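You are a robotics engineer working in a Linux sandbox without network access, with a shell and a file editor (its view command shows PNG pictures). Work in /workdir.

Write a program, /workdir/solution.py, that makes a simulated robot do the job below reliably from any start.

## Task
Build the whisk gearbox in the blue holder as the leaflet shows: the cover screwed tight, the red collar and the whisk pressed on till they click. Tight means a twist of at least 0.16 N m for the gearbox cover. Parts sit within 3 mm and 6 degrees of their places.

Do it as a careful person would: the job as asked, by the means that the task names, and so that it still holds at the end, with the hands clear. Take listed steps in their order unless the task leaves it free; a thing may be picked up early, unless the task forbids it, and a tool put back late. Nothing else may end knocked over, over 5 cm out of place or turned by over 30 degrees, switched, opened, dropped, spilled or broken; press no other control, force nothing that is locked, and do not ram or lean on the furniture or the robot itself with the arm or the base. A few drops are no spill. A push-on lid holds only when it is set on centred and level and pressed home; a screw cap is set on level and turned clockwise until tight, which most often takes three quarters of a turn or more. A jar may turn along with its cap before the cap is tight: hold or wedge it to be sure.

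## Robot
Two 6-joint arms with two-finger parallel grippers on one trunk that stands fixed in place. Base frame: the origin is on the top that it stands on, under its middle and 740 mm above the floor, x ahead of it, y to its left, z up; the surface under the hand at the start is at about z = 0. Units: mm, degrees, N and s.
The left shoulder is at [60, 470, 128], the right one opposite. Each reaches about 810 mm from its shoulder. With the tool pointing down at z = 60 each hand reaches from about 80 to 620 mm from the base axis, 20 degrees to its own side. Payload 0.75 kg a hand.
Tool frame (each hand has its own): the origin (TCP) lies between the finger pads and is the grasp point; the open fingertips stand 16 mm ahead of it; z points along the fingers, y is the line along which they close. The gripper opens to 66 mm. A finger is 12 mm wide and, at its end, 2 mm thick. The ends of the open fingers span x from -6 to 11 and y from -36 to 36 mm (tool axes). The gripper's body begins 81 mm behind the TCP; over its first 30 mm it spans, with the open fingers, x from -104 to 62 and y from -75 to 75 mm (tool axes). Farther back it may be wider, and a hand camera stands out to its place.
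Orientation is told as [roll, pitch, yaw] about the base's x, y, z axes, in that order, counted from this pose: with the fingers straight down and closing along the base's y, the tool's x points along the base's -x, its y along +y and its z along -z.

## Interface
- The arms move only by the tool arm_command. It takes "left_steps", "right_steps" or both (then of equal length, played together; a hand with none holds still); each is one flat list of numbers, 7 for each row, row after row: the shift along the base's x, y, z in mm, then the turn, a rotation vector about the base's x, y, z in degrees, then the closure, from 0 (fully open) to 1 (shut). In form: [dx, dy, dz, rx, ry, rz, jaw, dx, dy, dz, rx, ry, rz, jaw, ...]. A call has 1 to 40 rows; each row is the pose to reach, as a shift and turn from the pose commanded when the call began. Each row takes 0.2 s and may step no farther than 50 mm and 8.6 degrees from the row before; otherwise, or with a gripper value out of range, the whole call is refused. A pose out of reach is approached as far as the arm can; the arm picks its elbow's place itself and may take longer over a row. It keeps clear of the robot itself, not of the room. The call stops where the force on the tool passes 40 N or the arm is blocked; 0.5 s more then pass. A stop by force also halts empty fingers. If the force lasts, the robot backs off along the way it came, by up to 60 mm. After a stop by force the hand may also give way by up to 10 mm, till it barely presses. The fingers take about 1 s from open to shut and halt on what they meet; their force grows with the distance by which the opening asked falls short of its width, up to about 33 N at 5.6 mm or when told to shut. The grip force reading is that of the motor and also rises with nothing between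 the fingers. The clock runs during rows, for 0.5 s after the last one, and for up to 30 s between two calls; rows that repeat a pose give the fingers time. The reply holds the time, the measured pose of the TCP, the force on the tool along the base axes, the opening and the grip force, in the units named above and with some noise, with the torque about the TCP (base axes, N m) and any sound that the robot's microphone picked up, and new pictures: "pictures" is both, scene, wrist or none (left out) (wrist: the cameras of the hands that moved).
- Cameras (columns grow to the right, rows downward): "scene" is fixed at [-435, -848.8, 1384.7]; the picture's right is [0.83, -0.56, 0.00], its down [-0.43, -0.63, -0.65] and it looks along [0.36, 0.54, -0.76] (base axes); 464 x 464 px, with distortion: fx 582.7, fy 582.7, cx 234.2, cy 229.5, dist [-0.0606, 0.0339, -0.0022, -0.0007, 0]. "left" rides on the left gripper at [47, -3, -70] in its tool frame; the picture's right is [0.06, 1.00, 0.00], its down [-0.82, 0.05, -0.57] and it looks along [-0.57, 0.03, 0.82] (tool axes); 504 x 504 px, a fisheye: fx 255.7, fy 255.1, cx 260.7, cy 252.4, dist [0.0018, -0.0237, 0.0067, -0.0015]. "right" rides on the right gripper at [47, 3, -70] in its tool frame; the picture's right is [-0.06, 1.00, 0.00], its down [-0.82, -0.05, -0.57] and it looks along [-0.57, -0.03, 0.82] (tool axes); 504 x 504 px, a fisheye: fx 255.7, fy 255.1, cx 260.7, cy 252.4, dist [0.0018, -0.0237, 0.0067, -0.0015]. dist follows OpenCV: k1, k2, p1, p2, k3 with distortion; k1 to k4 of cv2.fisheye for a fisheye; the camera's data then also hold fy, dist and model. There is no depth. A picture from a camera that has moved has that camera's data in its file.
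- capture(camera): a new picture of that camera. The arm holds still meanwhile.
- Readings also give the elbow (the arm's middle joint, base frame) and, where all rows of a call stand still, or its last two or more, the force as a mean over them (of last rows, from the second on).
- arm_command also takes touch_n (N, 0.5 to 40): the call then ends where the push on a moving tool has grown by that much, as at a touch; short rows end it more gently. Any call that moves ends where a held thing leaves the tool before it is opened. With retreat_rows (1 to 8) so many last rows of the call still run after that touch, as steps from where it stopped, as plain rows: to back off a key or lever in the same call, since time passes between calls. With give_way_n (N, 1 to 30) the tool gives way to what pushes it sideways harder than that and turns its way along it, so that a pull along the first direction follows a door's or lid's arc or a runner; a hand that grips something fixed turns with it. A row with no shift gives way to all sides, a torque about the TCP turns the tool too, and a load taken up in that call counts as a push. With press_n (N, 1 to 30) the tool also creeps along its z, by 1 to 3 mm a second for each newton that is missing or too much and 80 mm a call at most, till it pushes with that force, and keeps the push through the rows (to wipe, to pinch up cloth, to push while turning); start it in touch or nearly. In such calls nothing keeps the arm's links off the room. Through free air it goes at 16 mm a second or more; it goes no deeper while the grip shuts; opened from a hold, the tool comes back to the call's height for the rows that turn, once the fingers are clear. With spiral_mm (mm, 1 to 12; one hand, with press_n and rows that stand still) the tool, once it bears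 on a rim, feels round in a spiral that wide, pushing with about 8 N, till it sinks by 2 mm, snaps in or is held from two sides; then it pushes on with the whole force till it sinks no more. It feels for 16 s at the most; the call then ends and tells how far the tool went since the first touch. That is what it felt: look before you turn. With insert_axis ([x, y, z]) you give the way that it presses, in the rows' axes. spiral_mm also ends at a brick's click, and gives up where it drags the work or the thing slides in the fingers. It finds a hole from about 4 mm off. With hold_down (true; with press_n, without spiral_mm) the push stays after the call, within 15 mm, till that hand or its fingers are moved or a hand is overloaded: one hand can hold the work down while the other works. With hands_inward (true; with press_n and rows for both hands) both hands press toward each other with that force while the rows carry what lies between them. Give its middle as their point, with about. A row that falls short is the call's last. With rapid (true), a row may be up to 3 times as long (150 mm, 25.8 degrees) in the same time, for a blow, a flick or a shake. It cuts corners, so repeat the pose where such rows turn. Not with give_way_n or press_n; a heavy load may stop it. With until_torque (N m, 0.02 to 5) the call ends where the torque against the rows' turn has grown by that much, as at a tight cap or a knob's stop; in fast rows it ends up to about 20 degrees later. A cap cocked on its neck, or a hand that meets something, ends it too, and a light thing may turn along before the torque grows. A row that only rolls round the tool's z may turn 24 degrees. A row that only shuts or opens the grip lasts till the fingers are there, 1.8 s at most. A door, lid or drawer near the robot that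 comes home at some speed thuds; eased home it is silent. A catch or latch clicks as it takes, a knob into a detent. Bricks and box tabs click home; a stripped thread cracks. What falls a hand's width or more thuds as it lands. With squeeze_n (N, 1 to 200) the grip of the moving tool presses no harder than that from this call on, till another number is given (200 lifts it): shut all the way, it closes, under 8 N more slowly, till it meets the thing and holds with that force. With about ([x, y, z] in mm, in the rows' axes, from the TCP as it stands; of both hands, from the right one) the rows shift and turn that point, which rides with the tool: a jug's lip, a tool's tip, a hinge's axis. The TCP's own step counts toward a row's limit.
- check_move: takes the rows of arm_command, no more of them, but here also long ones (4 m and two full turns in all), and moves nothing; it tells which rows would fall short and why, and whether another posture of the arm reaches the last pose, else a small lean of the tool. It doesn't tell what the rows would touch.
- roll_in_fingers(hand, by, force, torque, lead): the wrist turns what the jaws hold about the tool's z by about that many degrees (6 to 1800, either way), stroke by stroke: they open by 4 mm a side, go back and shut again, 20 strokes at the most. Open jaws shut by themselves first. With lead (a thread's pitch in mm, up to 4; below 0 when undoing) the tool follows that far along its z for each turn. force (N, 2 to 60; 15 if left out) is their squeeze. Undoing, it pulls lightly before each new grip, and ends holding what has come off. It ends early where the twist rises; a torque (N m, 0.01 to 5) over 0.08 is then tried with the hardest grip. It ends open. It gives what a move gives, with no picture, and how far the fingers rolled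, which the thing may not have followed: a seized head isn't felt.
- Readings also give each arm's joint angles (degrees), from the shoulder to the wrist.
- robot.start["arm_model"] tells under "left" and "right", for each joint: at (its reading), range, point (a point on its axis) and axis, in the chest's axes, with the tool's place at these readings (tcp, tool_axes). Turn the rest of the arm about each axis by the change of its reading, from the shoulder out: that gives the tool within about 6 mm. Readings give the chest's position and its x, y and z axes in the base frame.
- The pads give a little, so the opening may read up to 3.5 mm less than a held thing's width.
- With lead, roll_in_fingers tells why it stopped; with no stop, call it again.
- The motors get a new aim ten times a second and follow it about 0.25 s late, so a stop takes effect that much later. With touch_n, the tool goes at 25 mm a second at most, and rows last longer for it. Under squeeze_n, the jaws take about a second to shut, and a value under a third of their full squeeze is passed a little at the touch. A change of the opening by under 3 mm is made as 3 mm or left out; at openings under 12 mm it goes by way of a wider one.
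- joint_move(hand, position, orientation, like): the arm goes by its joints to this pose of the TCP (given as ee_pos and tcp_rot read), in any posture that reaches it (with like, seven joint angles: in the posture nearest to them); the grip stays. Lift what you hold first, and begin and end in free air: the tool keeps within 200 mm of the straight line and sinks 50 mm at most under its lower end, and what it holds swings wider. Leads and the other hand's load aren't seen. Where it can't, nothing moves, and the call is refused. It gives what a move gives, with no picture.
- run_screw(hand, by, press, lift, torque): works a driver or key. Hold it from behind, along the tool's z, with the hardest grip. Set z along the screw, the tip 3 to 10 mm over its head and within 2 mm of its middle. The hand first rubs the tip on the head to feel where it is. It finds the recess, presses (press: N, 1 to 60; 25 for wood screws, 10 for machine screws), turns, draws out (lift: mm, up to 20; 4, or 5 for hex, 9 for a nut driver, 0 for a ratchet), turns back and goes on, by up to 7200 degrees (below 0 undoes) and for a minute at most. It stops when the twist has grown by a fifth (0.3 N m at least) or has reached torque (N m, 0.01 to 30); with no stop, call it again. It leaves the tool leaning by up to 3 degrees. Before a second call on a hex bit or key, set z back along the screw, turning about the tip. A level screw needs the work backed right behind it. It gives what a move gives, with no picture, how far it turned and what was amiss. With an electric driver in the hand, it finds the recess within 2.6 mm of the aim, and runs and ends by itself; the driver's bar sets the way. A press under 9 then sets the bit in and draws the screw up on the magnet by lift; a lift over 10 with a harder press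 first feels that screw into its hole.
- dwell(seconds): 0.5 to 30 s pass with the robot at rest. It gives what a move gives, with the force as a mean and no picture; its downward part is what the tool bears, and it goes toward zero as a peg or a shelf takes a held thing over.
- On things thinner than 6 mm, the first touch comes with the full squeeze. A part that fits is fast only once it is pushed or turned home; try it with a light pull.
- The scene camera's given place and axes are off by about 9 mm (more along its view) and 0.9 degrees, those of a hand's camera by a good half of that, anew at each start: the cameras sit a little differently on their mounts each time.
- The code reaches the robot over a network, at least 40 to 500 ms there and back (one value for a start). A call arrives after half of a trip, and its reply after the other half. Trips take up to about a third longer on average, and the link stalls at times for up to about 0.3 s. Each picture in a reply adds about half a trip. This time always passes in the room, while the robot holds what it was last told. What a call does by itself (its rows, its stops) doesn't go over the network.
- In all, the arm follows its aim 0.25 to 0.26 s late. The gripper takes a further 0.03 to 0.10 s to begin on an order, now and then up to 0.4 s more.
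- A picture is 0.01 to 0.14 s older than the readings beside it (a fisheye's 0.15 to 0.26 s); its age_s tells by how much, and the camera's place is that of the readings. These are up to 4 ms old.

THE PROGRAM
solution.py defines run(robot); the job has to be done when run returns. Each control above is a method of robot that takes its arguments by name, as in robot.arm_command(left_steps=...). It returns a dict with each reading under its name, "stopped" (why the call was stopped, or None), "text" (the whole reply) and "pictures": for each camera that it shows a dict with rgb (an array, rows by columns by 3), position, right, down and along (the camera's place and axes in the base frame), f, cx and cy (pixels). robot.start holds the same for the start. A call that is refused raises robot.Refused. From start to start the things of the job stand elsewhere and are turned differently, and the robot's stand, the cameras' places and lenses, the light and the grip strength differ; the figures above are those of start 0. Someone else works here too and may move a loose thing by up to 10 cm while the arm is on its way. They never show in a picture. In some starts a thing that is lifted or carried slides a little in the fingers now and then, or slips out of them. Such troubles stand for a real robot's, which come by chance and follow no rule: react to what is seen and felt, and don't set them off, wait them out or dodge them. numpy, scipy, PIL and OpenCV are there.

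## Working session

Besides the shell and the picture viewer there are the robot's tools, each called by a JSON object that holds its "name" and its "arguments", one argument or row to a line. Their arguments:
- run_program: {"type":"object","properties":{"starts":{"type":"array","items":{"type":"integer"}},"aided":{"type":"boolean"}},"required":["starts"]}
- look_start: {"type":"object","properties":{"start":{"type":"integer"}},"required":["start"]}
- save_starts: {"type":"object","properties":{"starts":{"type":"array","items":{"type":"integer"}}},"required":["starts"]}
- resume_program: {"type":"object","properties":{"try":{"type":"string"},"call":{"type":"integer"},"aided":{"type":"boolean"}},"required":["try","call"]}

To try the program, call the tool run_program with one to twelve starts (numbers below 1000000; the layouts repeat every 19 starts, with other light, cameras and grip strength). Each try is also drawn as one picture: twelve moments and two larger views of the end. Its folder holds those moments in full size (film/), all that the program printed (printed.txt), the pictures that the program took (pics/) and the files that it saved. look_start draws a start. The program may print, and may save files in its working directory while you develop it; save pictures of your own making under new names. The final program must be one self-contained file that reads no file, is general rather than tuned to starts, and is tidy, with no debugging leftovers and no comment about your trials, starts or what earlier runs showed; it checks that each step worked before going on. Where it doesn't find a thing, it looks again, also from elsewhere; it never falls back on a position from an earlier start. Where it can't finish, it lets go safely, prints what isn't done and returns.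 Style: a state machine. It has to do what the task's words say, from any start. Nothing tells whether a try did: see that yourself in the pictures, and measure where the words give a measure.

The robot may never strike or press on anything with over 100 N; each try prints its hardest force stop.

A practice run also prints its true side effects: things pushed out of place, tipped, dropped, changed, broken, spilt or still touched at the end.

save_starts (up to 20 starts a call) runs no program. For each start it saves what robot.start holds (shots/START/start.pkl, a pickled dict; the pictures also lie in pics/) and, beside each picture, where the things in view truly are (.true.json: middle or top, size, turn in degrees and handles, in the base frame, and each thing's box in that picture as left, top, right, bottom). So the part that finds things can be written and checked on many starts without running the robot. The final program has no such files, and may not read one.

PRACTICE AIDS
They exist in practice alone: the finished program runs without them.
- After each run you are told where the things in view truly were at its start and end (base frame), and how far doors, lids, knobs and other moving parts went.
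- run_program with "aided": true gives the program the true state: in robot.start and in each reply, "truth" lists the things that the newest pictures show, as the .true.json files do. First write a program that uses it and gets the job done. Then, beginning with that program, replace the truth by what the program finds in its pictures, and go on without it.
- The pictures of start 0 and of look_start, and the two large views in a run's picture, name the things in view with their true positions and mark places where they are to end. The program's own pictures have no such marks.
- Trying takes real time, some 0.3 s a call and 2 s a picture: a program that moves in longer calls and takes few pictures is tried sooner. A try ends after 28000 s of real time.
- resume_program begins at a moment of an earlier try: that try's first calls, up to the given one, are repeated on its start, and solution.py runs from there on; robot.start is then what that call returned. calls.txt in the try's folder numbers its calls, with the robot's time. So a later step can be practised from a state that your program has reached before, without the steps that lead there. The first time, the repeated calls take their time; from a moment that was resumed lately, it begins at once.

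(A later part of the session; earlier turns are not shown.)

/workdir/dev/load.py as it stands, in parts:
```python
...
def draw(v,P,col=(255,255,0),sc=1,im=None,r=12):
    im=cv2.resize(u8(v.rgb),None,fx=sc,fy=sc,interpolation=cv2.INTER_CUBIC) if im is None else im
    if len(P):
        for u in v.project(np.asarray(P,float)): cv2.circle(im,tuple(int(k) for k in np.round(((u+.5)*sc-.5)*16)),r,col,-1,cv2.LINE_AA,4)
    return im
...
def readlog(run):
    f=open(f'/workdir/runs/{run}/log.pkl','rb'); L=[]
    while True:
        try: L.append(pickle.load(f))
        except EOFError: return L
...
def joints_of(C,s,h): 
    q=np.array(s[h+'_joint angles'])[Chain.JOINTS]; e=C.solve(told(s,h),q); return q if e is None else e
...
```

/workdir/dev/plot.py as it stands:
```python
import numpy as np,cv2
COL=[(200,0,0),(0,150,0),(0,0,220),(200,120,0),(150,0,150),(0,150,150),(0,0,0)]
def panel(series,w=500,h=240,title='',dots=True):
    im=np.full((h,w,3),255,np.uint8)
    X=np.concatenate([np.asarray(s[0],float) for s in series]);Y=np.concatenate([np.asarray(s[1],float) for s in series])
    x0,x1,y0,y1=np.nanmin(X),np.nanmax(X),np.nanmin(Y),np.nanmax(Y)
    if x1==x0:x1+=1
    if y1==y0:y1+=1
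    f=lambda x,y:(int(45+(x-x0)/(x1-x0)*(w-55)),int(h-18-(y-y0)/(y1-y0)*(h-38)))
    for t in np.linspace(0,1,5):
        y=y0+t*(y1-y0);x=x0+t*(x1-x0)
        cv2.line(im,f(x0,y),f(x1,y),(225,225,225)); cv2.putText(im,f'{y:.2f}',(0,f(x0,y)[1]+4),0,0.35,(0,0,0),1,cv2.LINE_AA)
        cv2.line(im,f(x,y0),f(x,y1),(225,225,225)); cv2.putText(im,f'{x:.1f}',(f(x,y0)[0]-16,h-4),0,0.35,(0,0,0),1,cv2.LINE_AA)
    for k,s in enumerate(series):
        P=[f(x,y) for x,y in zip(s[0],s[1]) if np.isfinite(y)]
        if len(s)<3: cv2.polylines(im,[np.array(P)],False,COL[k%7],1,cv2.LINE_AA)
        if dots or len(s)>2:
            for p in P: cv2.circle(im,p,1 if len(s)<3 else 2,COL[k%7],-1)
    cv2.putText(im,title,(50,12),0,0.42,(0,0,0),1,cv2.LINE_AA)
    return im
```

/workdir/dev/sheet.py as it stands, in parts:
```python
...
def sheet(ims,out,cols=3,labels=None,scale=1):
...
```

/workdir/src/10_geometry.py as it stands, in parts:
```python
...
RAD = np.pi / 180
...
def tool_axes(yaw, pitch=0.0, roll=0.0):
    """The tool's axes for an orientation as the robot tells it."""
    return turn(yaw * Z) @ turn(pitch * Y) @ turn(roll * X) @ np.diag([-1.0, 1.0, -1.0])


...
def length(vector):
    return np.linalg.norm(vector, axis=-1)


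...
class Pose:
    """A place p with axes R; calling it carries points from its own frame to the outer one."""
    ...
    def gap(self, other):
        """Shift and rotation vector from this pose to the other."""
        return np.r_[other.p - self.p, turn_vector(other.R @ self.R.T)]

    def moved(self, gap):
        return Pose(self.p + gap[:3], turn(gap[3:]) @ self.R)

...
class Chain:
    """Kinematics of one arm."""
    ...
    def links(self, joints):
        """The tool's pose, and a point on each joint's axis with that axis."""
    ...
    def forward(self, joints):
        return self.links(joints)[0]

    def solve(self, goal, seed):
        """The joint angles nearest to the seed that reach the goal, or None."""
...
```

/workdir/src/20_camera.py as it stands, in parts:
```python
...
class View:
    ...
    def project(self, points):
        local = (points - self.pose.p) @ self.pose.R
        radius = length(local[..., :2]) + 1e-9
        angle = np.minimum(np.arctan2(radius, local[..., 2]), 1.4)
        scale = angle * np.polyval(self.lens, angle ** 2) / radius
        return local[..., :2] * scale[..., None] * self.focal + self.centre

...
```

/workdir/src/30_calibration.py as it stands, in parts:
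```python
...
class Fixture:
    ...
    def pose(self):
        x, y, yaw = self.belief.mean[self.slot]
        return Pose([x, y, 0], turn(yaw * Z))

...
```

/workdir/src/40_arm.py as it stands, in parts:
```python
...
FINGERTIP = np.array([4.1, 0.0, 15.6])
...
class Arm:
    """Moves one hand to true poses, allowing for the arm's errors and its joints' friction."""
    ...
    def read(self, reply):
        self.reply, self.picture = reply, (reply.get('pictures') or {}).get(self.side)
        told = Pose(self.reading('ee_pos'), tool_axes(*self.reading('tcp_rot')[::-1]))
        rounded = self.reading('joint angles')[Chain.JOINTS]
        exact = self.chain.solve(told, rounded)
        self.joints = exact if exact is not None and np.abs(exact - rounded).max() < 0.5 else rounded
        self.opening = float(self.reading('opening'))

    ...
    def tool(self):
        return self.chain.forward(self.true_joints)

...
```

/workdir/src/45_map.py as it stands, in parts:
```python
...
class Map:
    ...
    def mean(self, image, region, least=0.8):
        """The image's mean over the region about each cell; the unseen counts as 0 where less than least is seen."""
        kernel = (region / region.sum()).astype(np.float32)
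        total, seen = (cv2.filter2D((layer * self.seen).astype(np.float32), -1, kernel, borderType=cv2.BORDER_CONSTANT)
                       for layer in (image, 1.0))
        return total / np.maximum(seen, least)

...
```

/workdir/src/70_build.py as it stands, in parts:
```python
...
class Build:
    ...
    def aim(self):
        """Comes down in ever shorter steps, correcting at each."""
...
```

```bash
cd /workdir && cat dev/sheet.py; python - <<'E'
import sys; sys.path.insert(0,'dev')
from load import *
ims=[]
for s in (5,0,16):
    L=readlog(f'015_start{s}')
    for i,(n,k,o) in enumerate(L):
        if i>=23 and 'left_ee_pos' in o:
            t=[t for t in o.get('truth') or [] if t['name']=='brass pinion']
            print(s,i,n,o['left_ee_pos'],o['left_tcp_rot'],o['left_opening'],o['left_force'],t and (t[0]['centre'],t[0]['tilt']))
            p=(o.get('pictures') or {}).get('left')
            if p: ims.append(cv2.resize(p['rgb'][130:370,130:370][::-1,::-1],None,fx=2,fy=2,interpolation=cv2.INTER_CUBIC))
cv2.imwrite('v/a.png',np.vstack([np.hstack(ims[k:k+3]) for k in (0,3,6)])[...,::-1])
E
```

```text
import sys,pickle,numpy as np,cv2
def sheet(ims,out,cols=3,labels=None,scale=1):
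    ims=[cv2.resize(np.ascontiguousarray(i),None,fx=scale,fy=scale,interpolation=cv2.INTER_CUBIC) if scale!=1 else np.ascontiguousarray(i) for i in ims]
    h=max(i.shape[0] for i in ims); w=max(i.shape[1] for i in ims)
    rows=(len(ims)+cols-1)//cols
    M=np.zeros((h*rows,w*cols,3),np.uint8)
    for j,i in enumerate(ims):
        i=i.copy()
        if labels: cv2.putText(i,str(labels[j]),(4,14),0,0.45,(255,255,0),1,cv2.LINE_AA)
        M[(j//cols)*h:(j//cols)*h+i.shape[0],(j%cols)*w:(j%cols)*w+i.shape[1]]=i
    cv2.imwrite(out,M[...,::-1])
def pics(run):
    L=pickle.load(open(f'/workdir/runs/{run}/log.pkl','rb'))
    return [(i,t,list(o['pictures'].values())[0]) for i,(t,o) in enumerate(L) if t.startswith('cap')]
5 24 arm_command [447.0, 117.3, 48.0] [-0.5, -23.7, -46.9] 30.1 [-6.1, 4.1, 1.7] ([461.0, 98.0, 9.0], 0)
5 25 arm_command [457.1, 106.1, 43.0] [0.1, -25.4, -46.5] 30.1 [-5.8, 6.2, 1.6] ([461.0, 98.0, 9.0], 0)
5 26 arm_command [461.7, 102.5, 31.0] [0.1, -25.3, -46.5] 30.1 [-6.2, 5.2, 1.6] ([461.0, 98.0, 9.0], 0)
5 27 arm_command [461.8, 102.1, 33.4] [0.3, -25.3, -46.9] 30.1 [8.6, -7.9, -3.9] ([461.0, 98.0, 9.0], 0)
5 28 arm_command [459.8, 104.1, 34.7] [0.1, -25.3, -46.9] 30.1 [8.7, -7.4, -3.5] ([461.0, 98.0, 9.0], 0)
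5 29 arm_command [461.1, 103.4, 38.4] [0.0, -25.9, -46.8] 0.0 [4.9, -3.6, 0.1] ([469.0, 88.0, 6.0], 90)
0 24 arm_command [426.9, 203.8, 49.6] [4.9, -21.9, -18.2] 30.0 [0.4, -0.3, 3.0] ([438.0, 190.0, 9.0], 0)
0 25 arm_command [434.1, 202.6, 35.7] [5.2, -21.5, -17.9] 30.0 [-5.7, 4.9, 1.4] ([438.0, 190.0, 9.0], 0)
0 26 arm_command [441.3, 199.4, 27.5] [5.1, -22.2, -17.5] 30.0 [-4.9, 4.8, 2.0] ([438.0, 190.0, 9.0], 0)
0 27 arm_command [441.7, 197.4, 28.6] [4.6, -22.4, -17.8] 30.0 [0.9, -2.4, -5.3] ([438.0, 190.0, 9.0], 0)
0 28 arm_command [441.3, 198.2, 30.4] [4.7, -22.6, -18.0] 30.0 [7.4, -5.6, -3.6] ([438.0, 190.0, 9.0], 0)
0 29 arm_command [440.0, 198.2, 32.1] [4.8, -22.5, -18.0] 0.0 [1.1, -1.1, -2.3] ([450.0, 191.0, 6.0], 90)
16 23 arm_command [234.4, 296.4, 202.8] [-2.0, -0.4, -20.7] 65.9 [0.9, -1.7, -0.3] ([361.0, 7.0, 9.0], 0)
16 25 arm_command [349.6, 26.7, 50.1] [-1.5, -23.4, -59.0] 30.0 [-4.9, 6.9, 1.9] ([361.0, 7.0, 9.0], 0)
16 26 arm_command [357.2, 18.2, 39.7] [-0.8, -24.4, -59.7] 30.0 [-4.3, 6.5, 1.3] ([361.0, 7.0, 9.0], 0)
16 27 arm_command [361.8, 11.2, 30.6] [-1.1, -24.7, -59.1] 30.0 [-2.6, 4.7, 1.8] ([361.0, 7.0, 9.0], 0)
16 28 arm_command [360.5, 11.6, 31.4] [-1.1, -24.6, -59.4] 30.0 [7.1, -10.1, -2.7] ([361.0, 7.0, 9.0], 0)
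16 29 arm_command [361.0, 11.9, 33.7] [-1.1, -24.9, -59.1] 30.0 [4.3, -7.5, -3.0] ([361.0, 7.0, 9.0], 0)
16 30 arm_command [361.5, 11.1, 38.9] [-1.0, -25.5, -59.2] 0.0 [5.5, -7.9, -1.6] ([367.0, -4.0, 6.0], 90)
```

View /workdir/v/a.png

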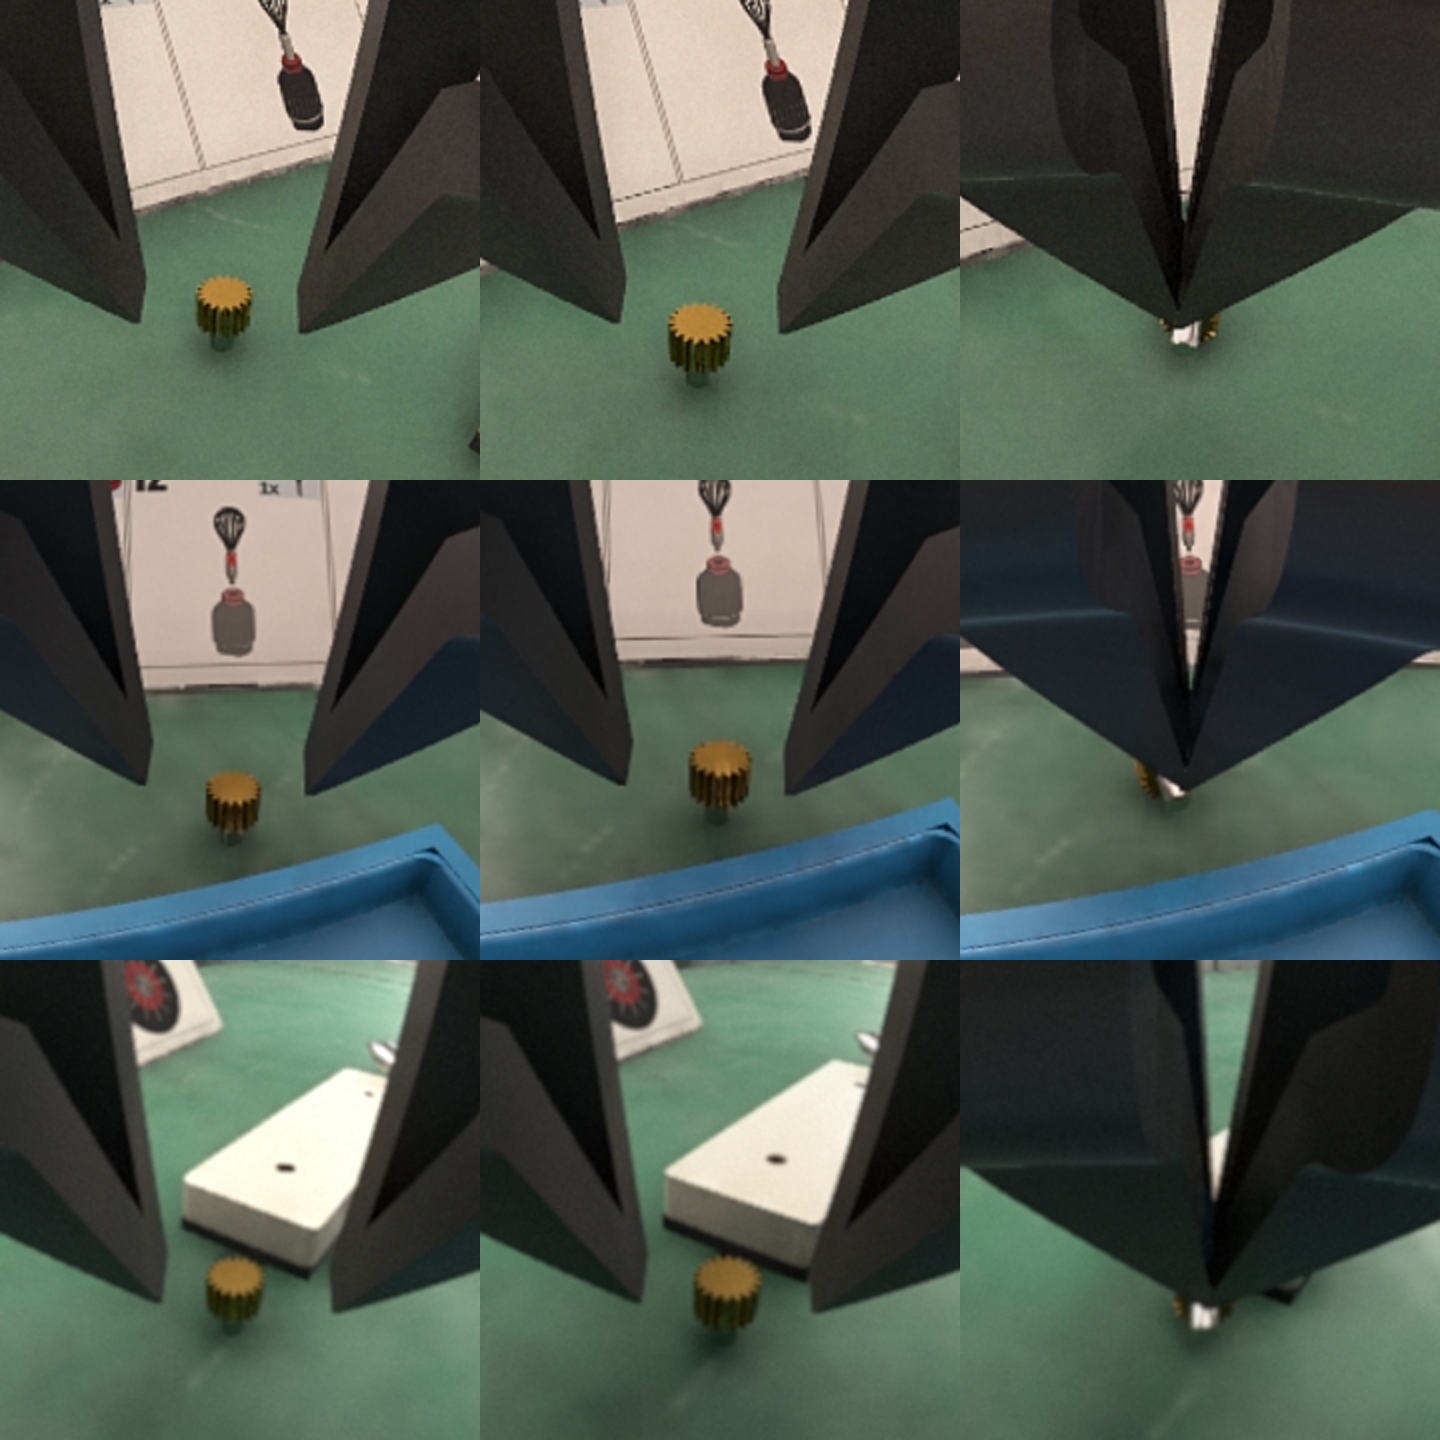

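```bash
cd /workdir && cat > dev/replay.py <<'E'
from load import *
import load, io, contextlib
G=load.__dict__
class Done(BaseException): pass
class Fake:
    class Refused(Exception): pass
    def __init__(s,L,i=0,stop=None): s.L=L; s.start=L[0][2]; s.n=i; s.stop=stop or len(L)-1; s.truth={}; s.last=L[i][2]
    def __getattr__(s,name):
        if name.startswith('__'): raise AttributeError(name)
        def call(**k):
            s.n+=1
            if s.n>s.stop: raise Done()
            n,_,o=s.L[s.n]
            if n!=name: print('diverged at',s.n,n,name); raise Done()
            if 'refused' in o: raise s.Refused(o['refused'])
            if o.get('truth'): s.truth=o['truth']
            if 'left_ee_pos' in o: s.last=o
            return o
        return call
os.makedirs('/tmp/rp',exist_ok=True); _c=os.getcwd(); os.chdir('/tmp/rp')
for _f in ('hook','trace'): exec(compile(open(f'/workdir/dev/{_f}.py').read(),_f,'exec'),G)
os.chdir(_c); G['note']=print; np.set_printoptions(precision=1)
VIEWS={}
_look=Arm.look
def _spy(self,*a,**k):
    v=_look(self,*a,**k); VIEWS[self.robot.n]=v; return v
Arm.look=_spy
def restore(run,n,stop=None):
    "the Build at call n of the run, on a fake robot; and its next state"
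    R=Fake(readlog(run),n,stop); name,b=G['load_state'](f'/workdir/runs/{run}/state_{n}.pkl',R); return b,getattr(b,name)
def play(run,n,stop=None,states=99,quiet=False):
    b,state=restore(run,n,stop)
    try:
        for _ in range(states):
            name=state.__name__; state=state()
            if not quiet: G['tell'](b,b.robot,name)
            if not state: break
    except Done: pass
    except Trouble as t: print('trouble',t)
    return b
def zoom(v,p,half=60,sc=4,pts=(),flip=True):
    im=draw(v,pts,sc=sc,r=14); c=np.clip(v.project(np.asarray(p,float)).astype(int),half,504-half)
    im=im[(c[1]-half)*sc:(c[1]+half)*sc,(c[0]-half)*sc:(c[0]+half)*sc]; return np.ascontiguousarray(im[::-1,::-1] if flip else im)
E
cat > /tmp/t.py <<'E'
import sys; sys.path.insert(0,'/workdir/dev')
from replay import *
f=Arm.follow
def spy(self,poses,**k):
    f(self,poses,**k); print('  ',self.robot.n,'goal tip',poses[-1](FINGERTIP),'err',poses[-1].gap(self.tool),'lead',np.round(self.lead*100))
Arm.follow=spy
for s,n in ((5,20),(0,20),(16,21)):
    b=play(f'015_start{s}',n); print(b.arm.tool(FINGERTIP), b.thing.pose.p)
E
python /tmp/t.py
```

```text
   22 goal tip [ 236.1 -301.4  184.4] err [ 0.2 -1.9  3.6 -1.1 -0.6  0.3] lead [-14. -34.  37.  17. -18. -12.]
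   24 goal tip [453.8 110.4  41.6] err [ -4.3   6.2 -10.6   0.6   1.2  -0.2] lead [ 14.  65. -37. -17.  18.  12.]
  24 t  87.0 approach   brass pinion l op 30.1 F[-6.1  4.1  1.7] at[459.7 103.8   0. ] lean22 presence0.94 TRUE[461.0, 98.0, 9.0] z[0.0, 18.0] tilt0 yaw29.0 
   25 goal tip [456.2 107.2  27. ] err [ 1.2 -1.4 -2.6 -0.1 -0.1  0.3] lead [  5.  43. -14.  10.  18. -12.]
   26 goal tip [459.7 103.1  16.1] err [ 2.2 -1.3 -3.4 -0.1 -0.1  0.2] lead [-12.  23.   5.  17.  18. -12.]
   27 goal tip [459.7 103.1  16.1] err [ 2.3 -1.6 -1.   0.1 -0.2 -0.1] lead [  6. -92.  37.  17.  17. -12.]
   28 goal tip [459.7 103.1  16.1] err [ 0.3  0.3  0.3 -0.1 -0.1 -0.2] lead [ -6. -86.  29.   1.  14.  12.]
trouble the fingers shut to 0 mm
[461.4 102.5  20. ] [459.7 103.1   0.1]
   22 goal tip [ 236.1 -301.4  184.4] err [ 2.6  3.1  3.  -1.2 -1.1 -0.2] lead [-14. -42.  37.  17. -18. -12.]
   24 goal tip [434.2 183.4  41.6] err [-3.1  3.1 -6.   0.2  0.5 -0.2] lead [ -0.  73. -37. -17.  18.  12.]
  24 t  88.2 approach   brass pinion l op 30.0 F[ 0.4 -0.3  3. ] at[444.6 181.3   0. ] lean23 presence0.90 TRUE[438.0, 190.0, 9.0] z[0.0, 18.0] tilt0 yaw21.0 
   25 goal tip [439.9 182.6  27. ] err [-2.4  2.9 -6.1  0.7  0.8  0. ] lead [ -7.  36. -37. -17. -18.  12.]
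   26 goal tip [444.6 181.   16.1] err [ 0.1  1.4 -3.2  0.4  0.1  0.4] lead [-14.  40. -36.  17. -18. -12.]
   27 goal tip [444.6 181.   16.1] err [ 0.7 -0.6 -1.9 -0.1  0.  -0. ] lead [-10. -81. -21.  15.  13. -11.]
   28 goal tip [444.6 181.   16.1] err [ 0.2  0.3 -0.1 -0.1 -0.2 -0.2] lead [ 14. -74.  16.  17.  18.  -5.]
trouble the fingers shut to 0 mm
[443.5 181.2  17.6] [444.6 181.    0. ]
   23 goal tip [ 236.1 -301.4  184.4] err [ 1.   0.3  3.  -0.3 -0.6 -0.4] lead [-14. -38.  37.  17. -15. -12.]
   25 goal tip [352.6  16.4  41.6] err [-3.6  3.8 -8.6  1.   0.9  0.1] lead [  7.  50. -37.   5. -18. -12.]
  25 t  88.8 approach   brass pinion l op 30.0 F[-4.9  6.9  1.9] at[357.9   6.    0. ] lean23 presence0.97 TRUE[361.0, 7.0, 9.0] z[0.0, 18.0] tilt0 yaw-162.0 
   26 goal tip [355.4  10.2  27. ] err [-0.8  1.6 -4.9  0.4 -0.  -0.3] lead [-14.  64. -37.  -2.  18.  12.]
   27 goal tip [357.7   6.   16.1] err [ 1.3 -1.3 -3.   0.   0.   0.1] lead [14. 34.  5. 17. -4.  6.]
   28 goal tip [357.7   6.   16.1] err [ 0.  -0.9 -2.2  0.1  0.1 -0.2] lead [ 13. -93.  37.   3.  16.  12.]
   29 goal tip [357.7   6.   16.1] err [ 0.5 -0.6  0.2 -0.2 -0.1  0.1] lead [ -3. -93.  37. -17.  -1.   3.]
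trouble the fingers shut to 0 mm
[358.9   4.4  21.6] [357.7   6.    0.1]
```

```bash
cd /workdir && ls runs; cat dev/t_mot3.py; cat > dev/mot.py <<'E'
from load import *
def series(run):
    "per arm: list of dicts with aims (per row), measured joints, options"
    L=readlog(run); st=L[0][2]; out={}
    for h in ('left','right'):
        C=Chain(st,h); q=joints_of(C,st,h); cmd=Pose(C.forward(q).p+[0,0,3.0],tool_axes(0)); aim=C.solve(cmd,q); S=[dict(q=q,aims=aim[None],n=0,plain=True,t=0,F=st[h+'_force'],op=66)]
        for n,(name,k,o) in enumerate(L):
            if n==0 or 'left_ee_pos' not in o: continue
            if name!='arm_command':
                if k.get('hand')==h: break
                continue
            if h+'_steps' not in k: continue
            rows=np.array(k[h+'_steps']).reshape(-1,7); aims=[]
            if o['stopped'] or 'press_n' in k or 'short' in o['text']: break
            for r in rows: aim=C.solve(cmd.moved(r[:6]),aim); aims.append(aim)
            cmd=cmd.moved(rows[-1][:6]); q=joints_of(C,o,h)
            S.append(dict(q=q,aims=np.array(aims),n=n,t=o['clock'],F=o[h+'_force'],op=o[h+'_opening'],rows=len(rows)))
        out[h]=C,S
    return out
E
cat > /tmp/t.py <<'E'
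import sys; sys.path.insert(0,'/workdir/dev')
from mot import *
for run in ('015_start5','015_start16'):
    print(readlog(run)[0][2]['left_tcp_rot'])
    C,S=series(run)['left']
    for a,b in zip(S,S[1:]):
        p=C.forward(b['q']).p
        d=b['aims'][-1]-np.vstack([a['aims'][-1:],b['aims']])[max(0,len(b['aims'])-4)]
        print(b['n'],'r%3.0f z%3.0f'%(length((p-C.shoulder)[:2]),p[2]),'e',np.round((b['aims'][-1]-b['q'])*100),'last step',np.round(d*100))
E
python /tmp/t.py
```

```text
002_start11
003_start4
004_start5
006_start5
007_start24
007_start5
008_start24
008_start5
009_start5
010_start5
011_start24
011_start5
012_start1
012_start5
013_start24
013_start5
014_start0
014_start1
014_start2
014_start3
014_start4
014_start5
014_start6
014_start7
014_start8
014_start9
015_start0
015_start16
015_start5
from load import *
from plot import panel
ims=[]; D={}
for run in ('012_start5','012_start1'):
    d=pickle.load(open(f'../runs/{run}/data.pkl','rb'))
    for h in ('left','right'): D[run,h]=[x for x in d if x[0]==h]
for j in range(6):
    S=[]
    for k,d in D.items():
        P=[(b[2][j]*np.sign(a[5][j]),b[3][j]*np.sign(a[5][j])) for a,b in zip(d,d[1:]) if a[1]=='sat']
        S.append(([p[0] for p in P],[p[1] for p in P],1))
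    ims.append(panel(S,500,380,f'j{j} dq vs daim after saturation (+ = same way)'))
sheet(ims,'../v/a.png',3)
[0.7, 0.5, -0.3]
2 r371 z227 e [  15. -162.   79.   12.  -71.   14.] last step [-239. -227.  593.   58. -424. -274.]
6 r285 z230 e [ 11. -89.  11.  31.  -5.  58.] last step [ 148. -174.  242.  309.  183.  142.]
12 r455 z187 e [ 12. -13. -36. -36. -84.   4.] last step [  97.  186. -204. -101.  -55. -513.]
14 r483 z106 e [  6.  27. -38. -21. -30.  33.] last step [ 35.  80.  20. -21. -99. 639.]
16 r251 z202 e [ -8. -57.  66.  14. -55.   8.] last step [-410. -800.  710.   23.   82. -243.]
24 r524 z 48 e [  27.   63. -154.  -66.  -29.  106.] last step [ -17.  420. -219.   22. -413. -261.]
25 r539 z 43 e [  17.   43. -132.  -45.  -27.   58.] last step [  26.  121. -132.  -67.  -98.   86.]
26 r544 z 31 e [   1.   21. -110.  -22.  -26.   27.] last step [-21. 190. -88.  32. -91. -46.]
27 r545 z 33 e [  18. -142.  -17.    7.  -27.   16.] last step [  22. -180.   71.   18.   38.  -33.]
28 r542 z 35 e [   7. -136.  -26.  -10.  -30.   53.] last step [-22. -52.  65.  26. -15.  -8.]
[0.6, 0.5, -0.4]
2 r365 z233 e [ -4. -89.  68.  16. -99.  49.] last step [-177. -486.  721.   23. -236. -172.]
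6 r289 z233 e [ 23. -68.  87.  10. -68.  23.] last step [ 126. -158.  248.  329.  145.  134.]
12 r507 z171 e [  30.   13.  -26.  -61. -100.   22.] last step [ 105.  176. -170.  -62. -162. -478.]
15 r548 z102 e [ 18.  32. -64. -72. -98. 116.] last step [ 151.  197.  -79. -225. -150.  805.]
17 r248 z203 e [ 25. -22.  73. -38. -69.  83.] last step [-386. -692.  628.   61.  251.  138.]
25 r529 z 50 e [  21.   55.  -70.  -62. -121.   88.] last step [ 100.  397. -216.   19. -372. -239.]
26 r541 z 40 e [  -2.   70. -116.  -70.  -84.  117.] last step [  -7.  144. -137.  -17.  -98.   -8.]
27 r549 z 31 e [  31.   41.  -73.  -55. -106.  116.] last step [  31.  182. -122.   35. -100.   34.]
28 r548 z 31 e [  29. -123.  -18.  -68.  -87.  124.] last step [   4. -184.   72.    2.   36.  -26.]
29 r548 z 34 e [  14. -127.  -11.  -89. -104.  117.] last step [-18. -38.  25. -36. -33.  30.]
30 r549 z 39 e [ 12. -72. -14. -84. -95. 119.] last step [0. 0. 0. 0. 0. 0.]
```

```bash
cd /workdir && cat dev/plot.py; cat > /tmp/t.py <<'E'
import sys; sys.path.insert(0,'/workdir/dev')
from mot import *
from plot import panel
ims=[]
runs=['012_start5','012_start1','013_start5','013_start24']
D=[v for r in runs for v in series(r).values()]
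print([len(S) for C,S in D])
for j in range(6):
    ims.append(panel([([s['n'] for s in S[1:]],[(s['aims'][-1]-s['q'])[j] for s in S[1:]],1) for C,S in D[:4]],700,380,f'j{j} e'))
sheet(ims,'v/a.png',2)
E
python /tmp/t.py
```

```text
import numpy as np,cv2
COL=[(200,0,0),(0,150,0),(0,0,220),(200,120,0),(150,0,150),(0,150,150),(0,0,0)]
def panel(series,w=500,h=240,title='',dots=True):
    im=np.full((h,w,3),255,np.uint8)
    X=np.concatenate([np.asarray(s[0],float) for s in series]);Y=np.concatenate([np.asarray(s[1],float) for s in series])
    x0,x1,y0,y1=np.nanmin(X),np.nanmax(X),np.nanmin(Y),np.nanmax(Y)
    if x1==x0:x1+=1
    if y1==y0:y1+=1
    f=lambda x,y:(int(45+(x-x0)/(x1-x0)*(w-55)),int(h-18-(y-y0)/(y1-y0)*(h-38)))
    for t in np.linspace(0,1,5):
        y=y0+t*(y1-y0);x=x0+t*(x1-x0)
        cv2.line(im,f(x0,y),f(x1,y),(225,225,225)); cv2.putText(im,f'{y:.2f}',(0,f(x0,y)[1]+4),0,0.35,(0,0,0),1,cv2.LINE_AA)
        cv2.line(im,f(x,y0),f(x,y1),(225,225,225)); cv2.putText(im,f'{x:.1f}',(f(x,y0)[0]-16,h-4),0,0.35,(0,0,0),1,cv2.LINE_AA)
    for k,s in enumerate(series):
        P=[f(x,y) for x,y in zip(s[0],s[1]) if np.isfinite(y)]
        if len(s)<3: cv2.polylines(im,[np.array(P)],False,COL[k%7],1,cv2.LINE_AA)
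        if dots or len(s)>2:
            for p in P: cv2.circle(im,p,1 if len(s)<3 else 2,COL[k%7],-1)
    cv2.putText(im,title,(50,12),0,0.42,(0,0,0),1,cv2.LINE_AA)
    return im
[212, 212, 212, 212, 17, 15, 17, 6]
```

View /workdir/v/a.png

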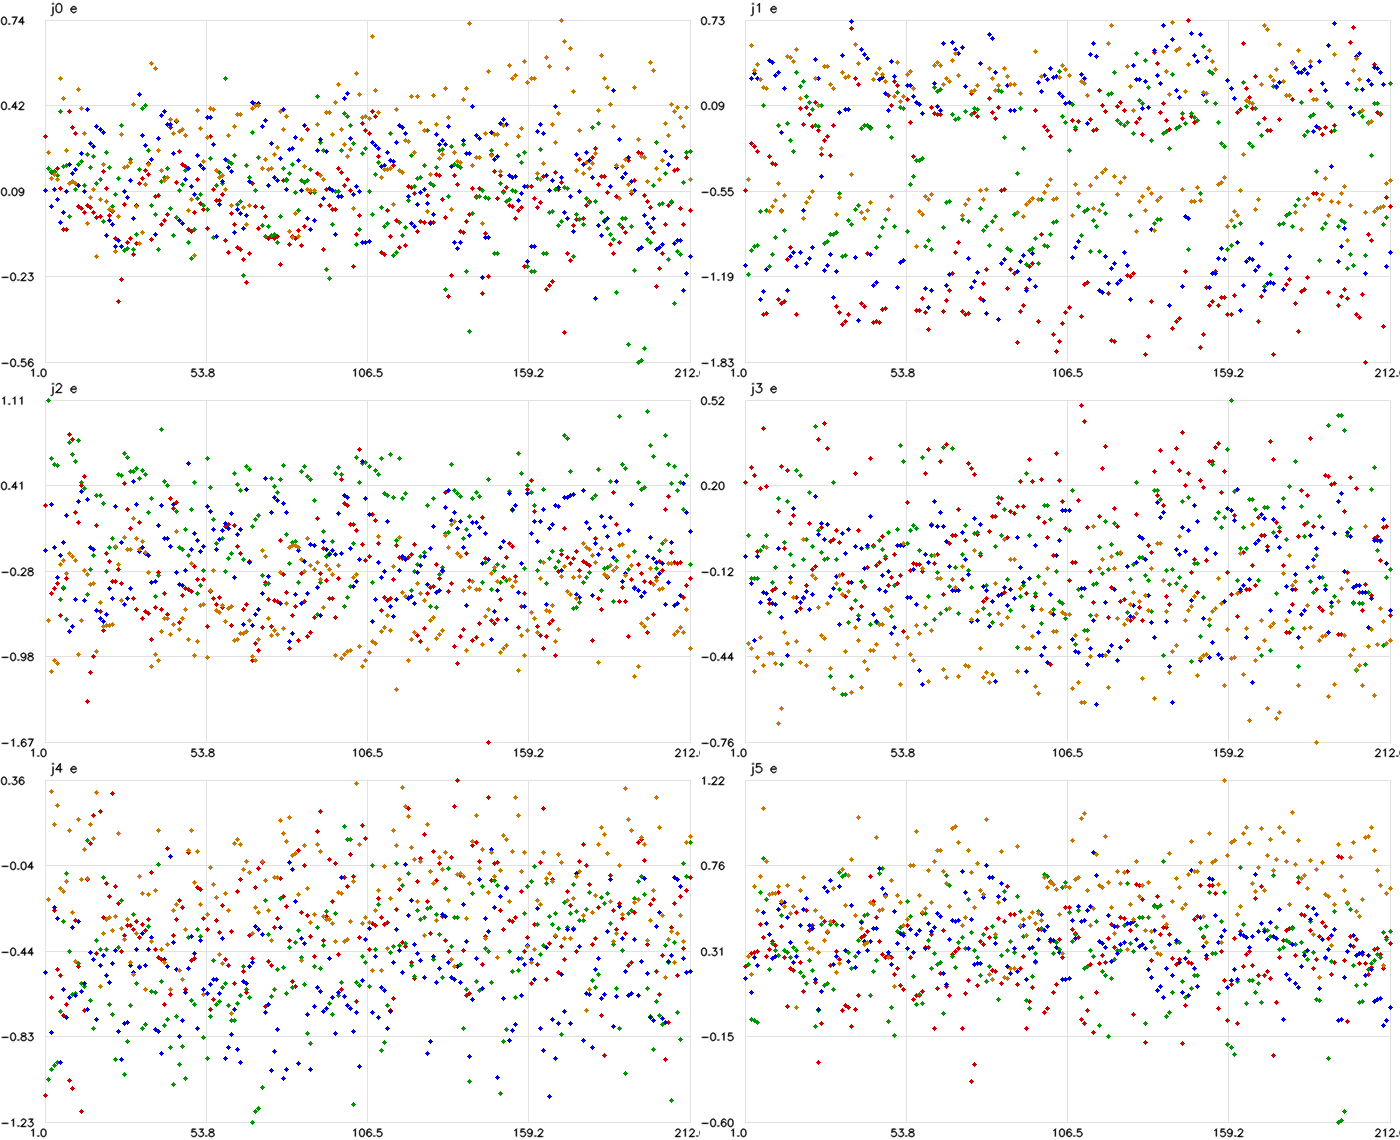

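```bash
cd /workdir && cat dev/x2.py; cat > /tmp/t.py <<'E'
import sys; sys.path.insert(0,'/workdir/dev')
from mot import *
from plot import panel
runs=['012_start5','012_start1']
D=[v for r in runs for v in series(r).values()]
ims=[]
RES=[]
for C,S in D:
    S=S[2:]; q=np.array([s['q'] for s in S]); a=np.array([s['aims'][-1] for s in S]); e=a-q; dq=np.diff(q,axis=0,prepend=q[:1]); da=np.diff(a,axis=0,prepend=a[:1])
    R=np.full(e.shape,np.nan); line=''
    for j in range(6):
        up=(dq[:,j]>.25)&(da[:,j]>0); dn=(dq[:,j]<-.25)&(da[:,j]<0)
        R[up,j]=e[up,j]-e[up,j].mean(); R[dn,j]=e[dn,j]-e[dn,j].mean()
        line+=' | %d+%d sag%.2f play%.2f sd%.2f'%(up.sum(),dn.sum(),(e[up,j].mean()+e[dn,j].mean())/2,(e[up,j].mean()-e[dn,j].mean())/2,np.nanstd(R[:,j]))
    print('r%.0f'%length((C.forward(q.mean(0)).p-C.shoulder)[:2]),line); RES.append((R,da,dq,e))
R=np.vstack([r[0] for r in RES]); 
for lag in (1,2,3,5):
    print(lag,np.round(np.nanmean(R[lag:]*R[:-lag],0)/np.nanvar(R,0),2))
print(np.round(np.array([[np.nanmean(R[:,i]*R[:,j])/np.nanstd(R[:,i])/np.nanstd(R[:,j]) for j in range(6)] for i in range(6)]),2))
for j in range(6):
    ims.append(panel([(np.clip(da[:,j],-4,4),R[:,j],1) for R,da,dq,e in RES],700,380,f'j{j} res vs da'))
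sheet(ims,'v/a.png',2)
E
python /tmp/t.py
```

```text
def run(robot):
    robot = Logged(robot); B = Belief(); rng = np.random.default_rng(start_number())
    A = {s: Arm(robot, s, B, []) for s in ('left', 'right')}
    home = {'left': Pose([330, 110, 200], tool_axes(-20)), 'right': Pose([250, -220, 200], tool_axes(20))}
    for s, a in A.items(): a.move(home[s])
    q0 = {s: a.joints.copy() for s, a in A.items()}; aim = {s: a.joints + a.lead for s, a in A.items()}; data = []
    def play(seq, tag):
        k = {}; before = {s: a.joints.copy() for s, a in A.items()}
        for s, a in A.items():
            o = a.chain.forward(aim[s]); k.update(a.steps([[*o.gap(a.chain.forward(aim[s] + d)), 0] for d in seq[s]])); aim[s] = aim[s] + seq[s][-1]
        r = robot.arm_command(**k, pictures='none')
        for s, a in A.items():
            a.read(r); data.append((s, tag, seq[s][-1], a.joints - before[s], a.joints - aim[s], seq[s][-1] - seq[s][-4] if len(seq[s]) > 3 else 0, a.reading('force')))
    for t in range(70):
        sg = {s: rng.choice([-1, 1], 6) for s in A}; amp = np.array([1, 3, 2.5, 1.5, 1.5, 1.5])
        seq = {}
        for s, a in A.items():
            end = (q0[s] - a.joints) * 0.5; far = end - sg[s] * amp
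            seq[s] = [far * .5, far, far, far + (end - far) * .4, far + (end - far) * .75, end, end]
        play(seq, 'sat')
        for n in range(2):
            d = {s: rng.uniform(-3.2, 3.2, 6) * Arm.PLAY * (rng.random(6) < 0.6) * (1 if t % 2 else np.array([0, 0, 0, 1, 1, 0])) for s in A}
            play({s: [d[s]] * 3 for s in A}, f'step{n}{t % 2}')
    pickle.dump(data, open('data.pkl', 'wb'))
r451  | 16+19 sag0.04 play-0.07 sd0.16 | 36+34 sag-0.81 play0.06 sd0.81 | 31+39 sag-0.26 play-0.02 sd0.40 | 35+39 sag0.02 play0.07 sd0.20 | 47+39 sag-0.27 play-0.00 sd0.26 | 23+21 sag0.22 play-0.04 sd0.21
r312  | 21+22 sag0.07 play-0.05 sd0.19 | 40+32 sag-0.43 play0.08 sd0.50 | 40+37 sag0.15 play0.02 sd0.42 | 49+40 sag-0.11 play-0.01 sd0.20 | 41+43 sag-0.47 play0.04 sd0.29 | 27+28 sag0.32 play-0.08 sd0.22
r447  | 16+13 sag0.11 play-0.07 sd0.16 | 33+34 sag-0.45 play0.07 sd0.79 | 51+42 sag-0.13 play-0.05 sd0.35 | 40+42 sag-0.16 play0.03 sd0.18 | 42+44 sag-0.54 play-0.03 sd0.25 | 23+17 sag0.39 play-0.02 sd0.19
r308  | 15+17 sag0.33 play-0.06 sd0.16 | 35+37 sag-0.08 play0.12 sd0.49 | 33+34 sag-0.55 play-0.00 sd0.35 | 45+47 sag-0.35 play0.06 sd0.15 | 37+34 sag-0.16 play0.09 sd0.22 | 22+28 sag0.62 play-0.03 sd0.21
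1 [0.68 0.33 0.29 0.26 0.22 0.32]
2 [0.32 0.29 0.25 0.24 0.2  0.12]
3 [ 0.12 -0.16  0.04  0.04  0.14 -0.06]
5 [-0.15  0.04  0.1   0.06  0.06  0.24]
[[ 1.    0.    0.09 -0.22 -0.04  0.53]
 [ 0.    1.   -0.13  0.01  0.21 -0.13]
 [ 0.09 -0.13  1.   -0.12 -0.28  0.09]
 [-0.22  0.01 -0.12  1.    0.22 -0.15]
 [-0.04  0.21 -0.28  0.22  1.   -0.08]
 [ 0.53 -0.13  0.09 -0.15 -0.08  1.  ]]
```

View /workdir/v/a.png

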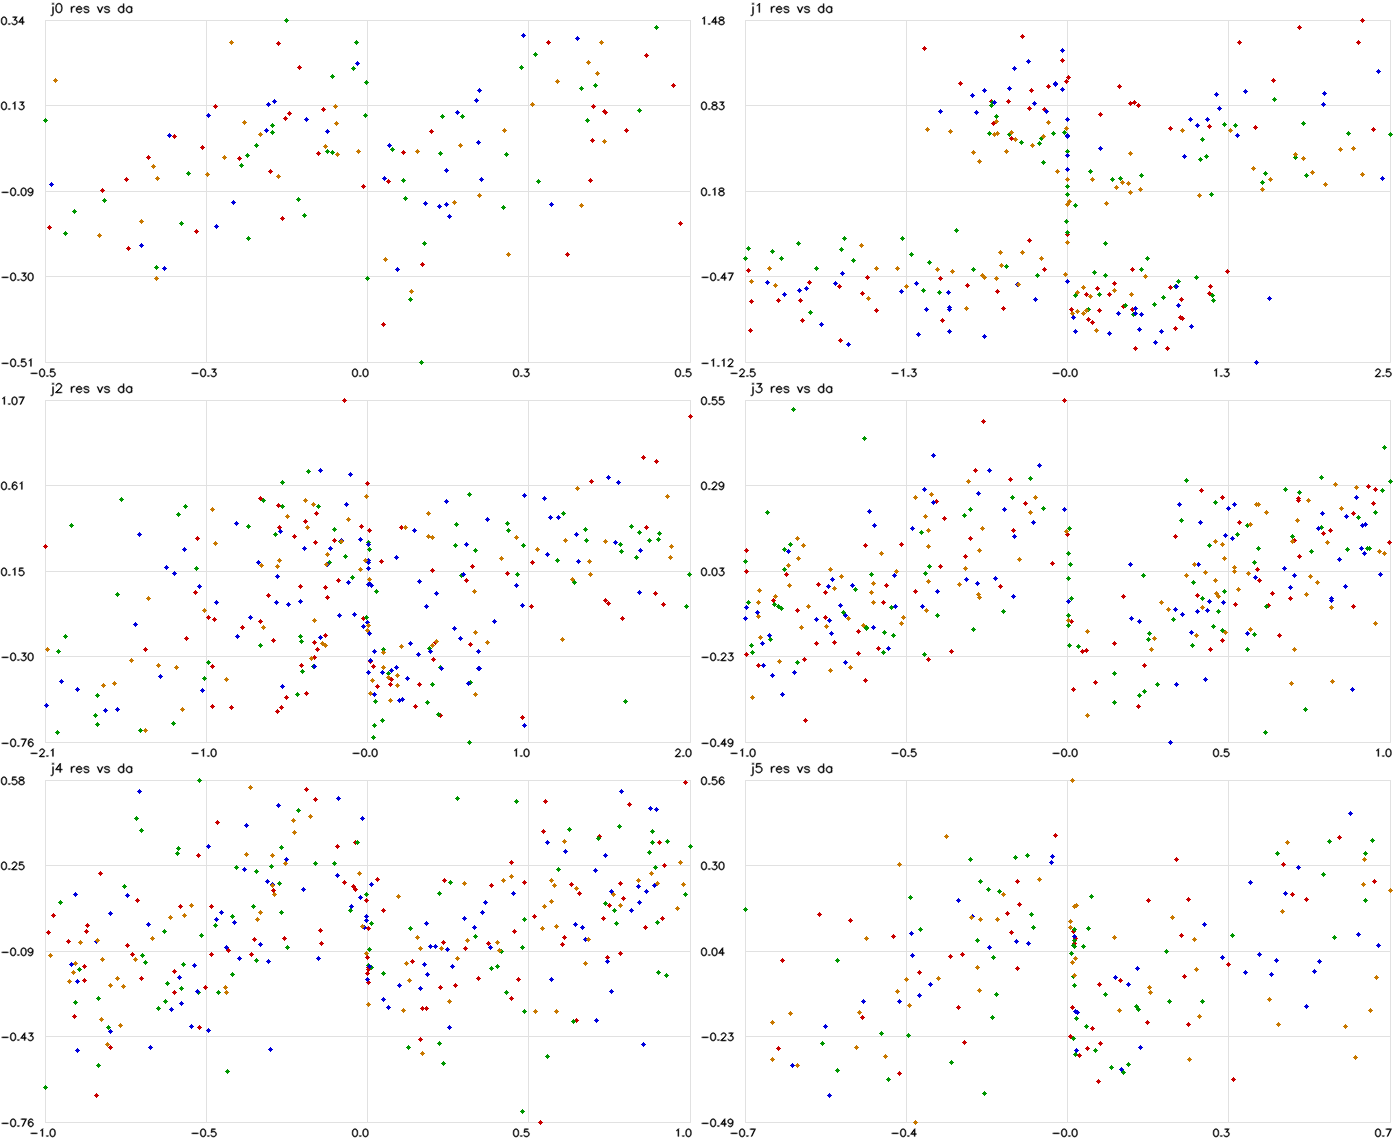

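```bash
cd /workdir && cat > /tmp/t.py <<'E'
import sys; sys.path.insert(0,'/workdir/dev')
from mot import *
from plot import panel
runs=['012_start5','012_start1']
D=[v for r in runs for v in series(r).values()]
np.set_printoptions(precision=2)
ALL=[]
for C,S in D:
    S=S[2:]; q=np.array([s['q'] for s in S]); a=np.array([s['aims'][-1] for s in S]); e=a-q
    sat=np.array([s['rows']==7 for s in S]); sg=np.array([np.sign(s['aims'][-1]-s['aims'][2]) if s['rows']==7 else np.zeros(6) for s in S])
    sag=np.array([(e[sg[:,j]>0,j].mean()+e[sg[:,j]<0,j].mean())/2 for j in range(6)]); play=np.array([(e[sg[:,j]>0,j].mean()-e[sg[:,j]<0,j].mean())/2 for j in range(6)])
    R=(e-sag-sg*play)[sat]
    tool,P,A=C.links(q.mean(0)); J=np.vstack([np.cross(A,tool.p-P).T*RAD,A.T]); Rc=R@J.T
    print('r%.0f'%length((tool.p-C.shoulder)[:2]),'sag',sag,'play',play,'\n   sd',R.std(0),'cart',Rc.std(0),'sd+',np.array([R[sg[sat][:,j]>0,j].std() for j in range(6)]))
    ALL.append((R,Rc))
R=np.vstack([a[0] for a in ALL]); Rc=np.vstack([a[1] for a in ALL])
print(np.corrcoef(R.T)); print(np.corrcoef(Rc.T))
for lag in (1,2,3): print(lag,(R[lag:]*R[:-lag]).mean(0)/R.var(0),(Rc[lag:]*Rc[:-lag]).mean(0)/Rc.var(0))
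print('kurt',((Rc/Rc.std(0))**4).mean(0))
E
python /tmp/t.py
```

```text
r451 sag [ 0.   -0.67 -0.36  0.03 -0.29  0.25] play [0.11 0.77 0.31 0.18 0.14 0.2 ] 
   sd [0.12 0.18 0.3  0.12 0.22 0.17] cart [0.87 0.82 0.85 0.14 0.11 0.13] sd+ [0.13 0.19 0.35 0.13 0.18 0.15]
r312 sag [ 0.06 -0.4   0.12 -0.07 -0.56  0.34] play [0.12 0.49 0.43 0.2  0.26 0.18] 
   sd [0.17 0.16 0.2  0.15 0.2  0.21] cart [0.76 0.81 0.78 0.13 0.14 0.12] sd+ [0.14 0.17 0.22 0.15 0.19 0.17]
r447 sag [ 0.13 -0.4  -0.11 -0.15 -0.56  0.35] play [0.16 0.8  0.3  0.17 0.17 0.12] 
   sd [0.09 0.14 0.24 0.1  0.18 0.16] cart [0.58 0.69 0.8  0.13 0.11 0.13] sd+ [0.08 0.16 0.22 0.09 0.21 0.16]
r308 sag [ 0.26 -0.14 -0.52 -0.34 -0.16  0.62] play [0.14 0.53 0.35 0.09 0.19 0.15] 
   sd [0.14 0.12 0.14 0.12 0.15 0.18] cart [0.59 0.7  0.57 0.15 0.12 0.13] sd+ [0.15 0.13 0.15 0.12 0.16 0.15]
[[ 1.    0.04 -0.06 -0.48  0.03  0.72]
 [ 0.04  1.   -0.75 -0.02  0.38  0.01]
 [-0.06 -0.75  1.    0.   -0.71 -0.04]
 [-0.48 -0.02  0.    1.   -0.05 -0.31]
 [ 0.03  0.38 -0.71 -0.05  1.    0.01]
 [ 0.72  0.01 -0.04 -0.31  0.01  1.  ]]
[[ 1.   -0.   -0.04 -0.08 -0.08 -0.05]
 [-0.    1.   -0.06  0.2   0.02  0.01]
 [-0.04 -0.06  1.   -0.12 -0.14  0.07]
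 [-0.08  0.2  -0.12  1.    0.05 -0.1 ]
 [-0.08  0.02 -0.14  0.05  1.    0.05]
 [-0.05  0.01  0.07 -0.1   0.05  1.  ]]
1 [ 0.17 -0.04  0.02  0.03  0.08  0.08] [0.13 0.14 0.05 0.05 0.04 0.03]
2 [-0.01 -0.11 -0.14 -0.13 -0.    0.06] [ 0.03 -0.09 -0.03 -0.05 -0.12 -0.05]
3 [-0.02  0.03  0.02 -0.06  0.07  0.03] [ 0.03 -0.01 -0.    0.01 -0.03  0.02]
kurt [3.85 3.   3.5  3.25 2.75 2.43]
```

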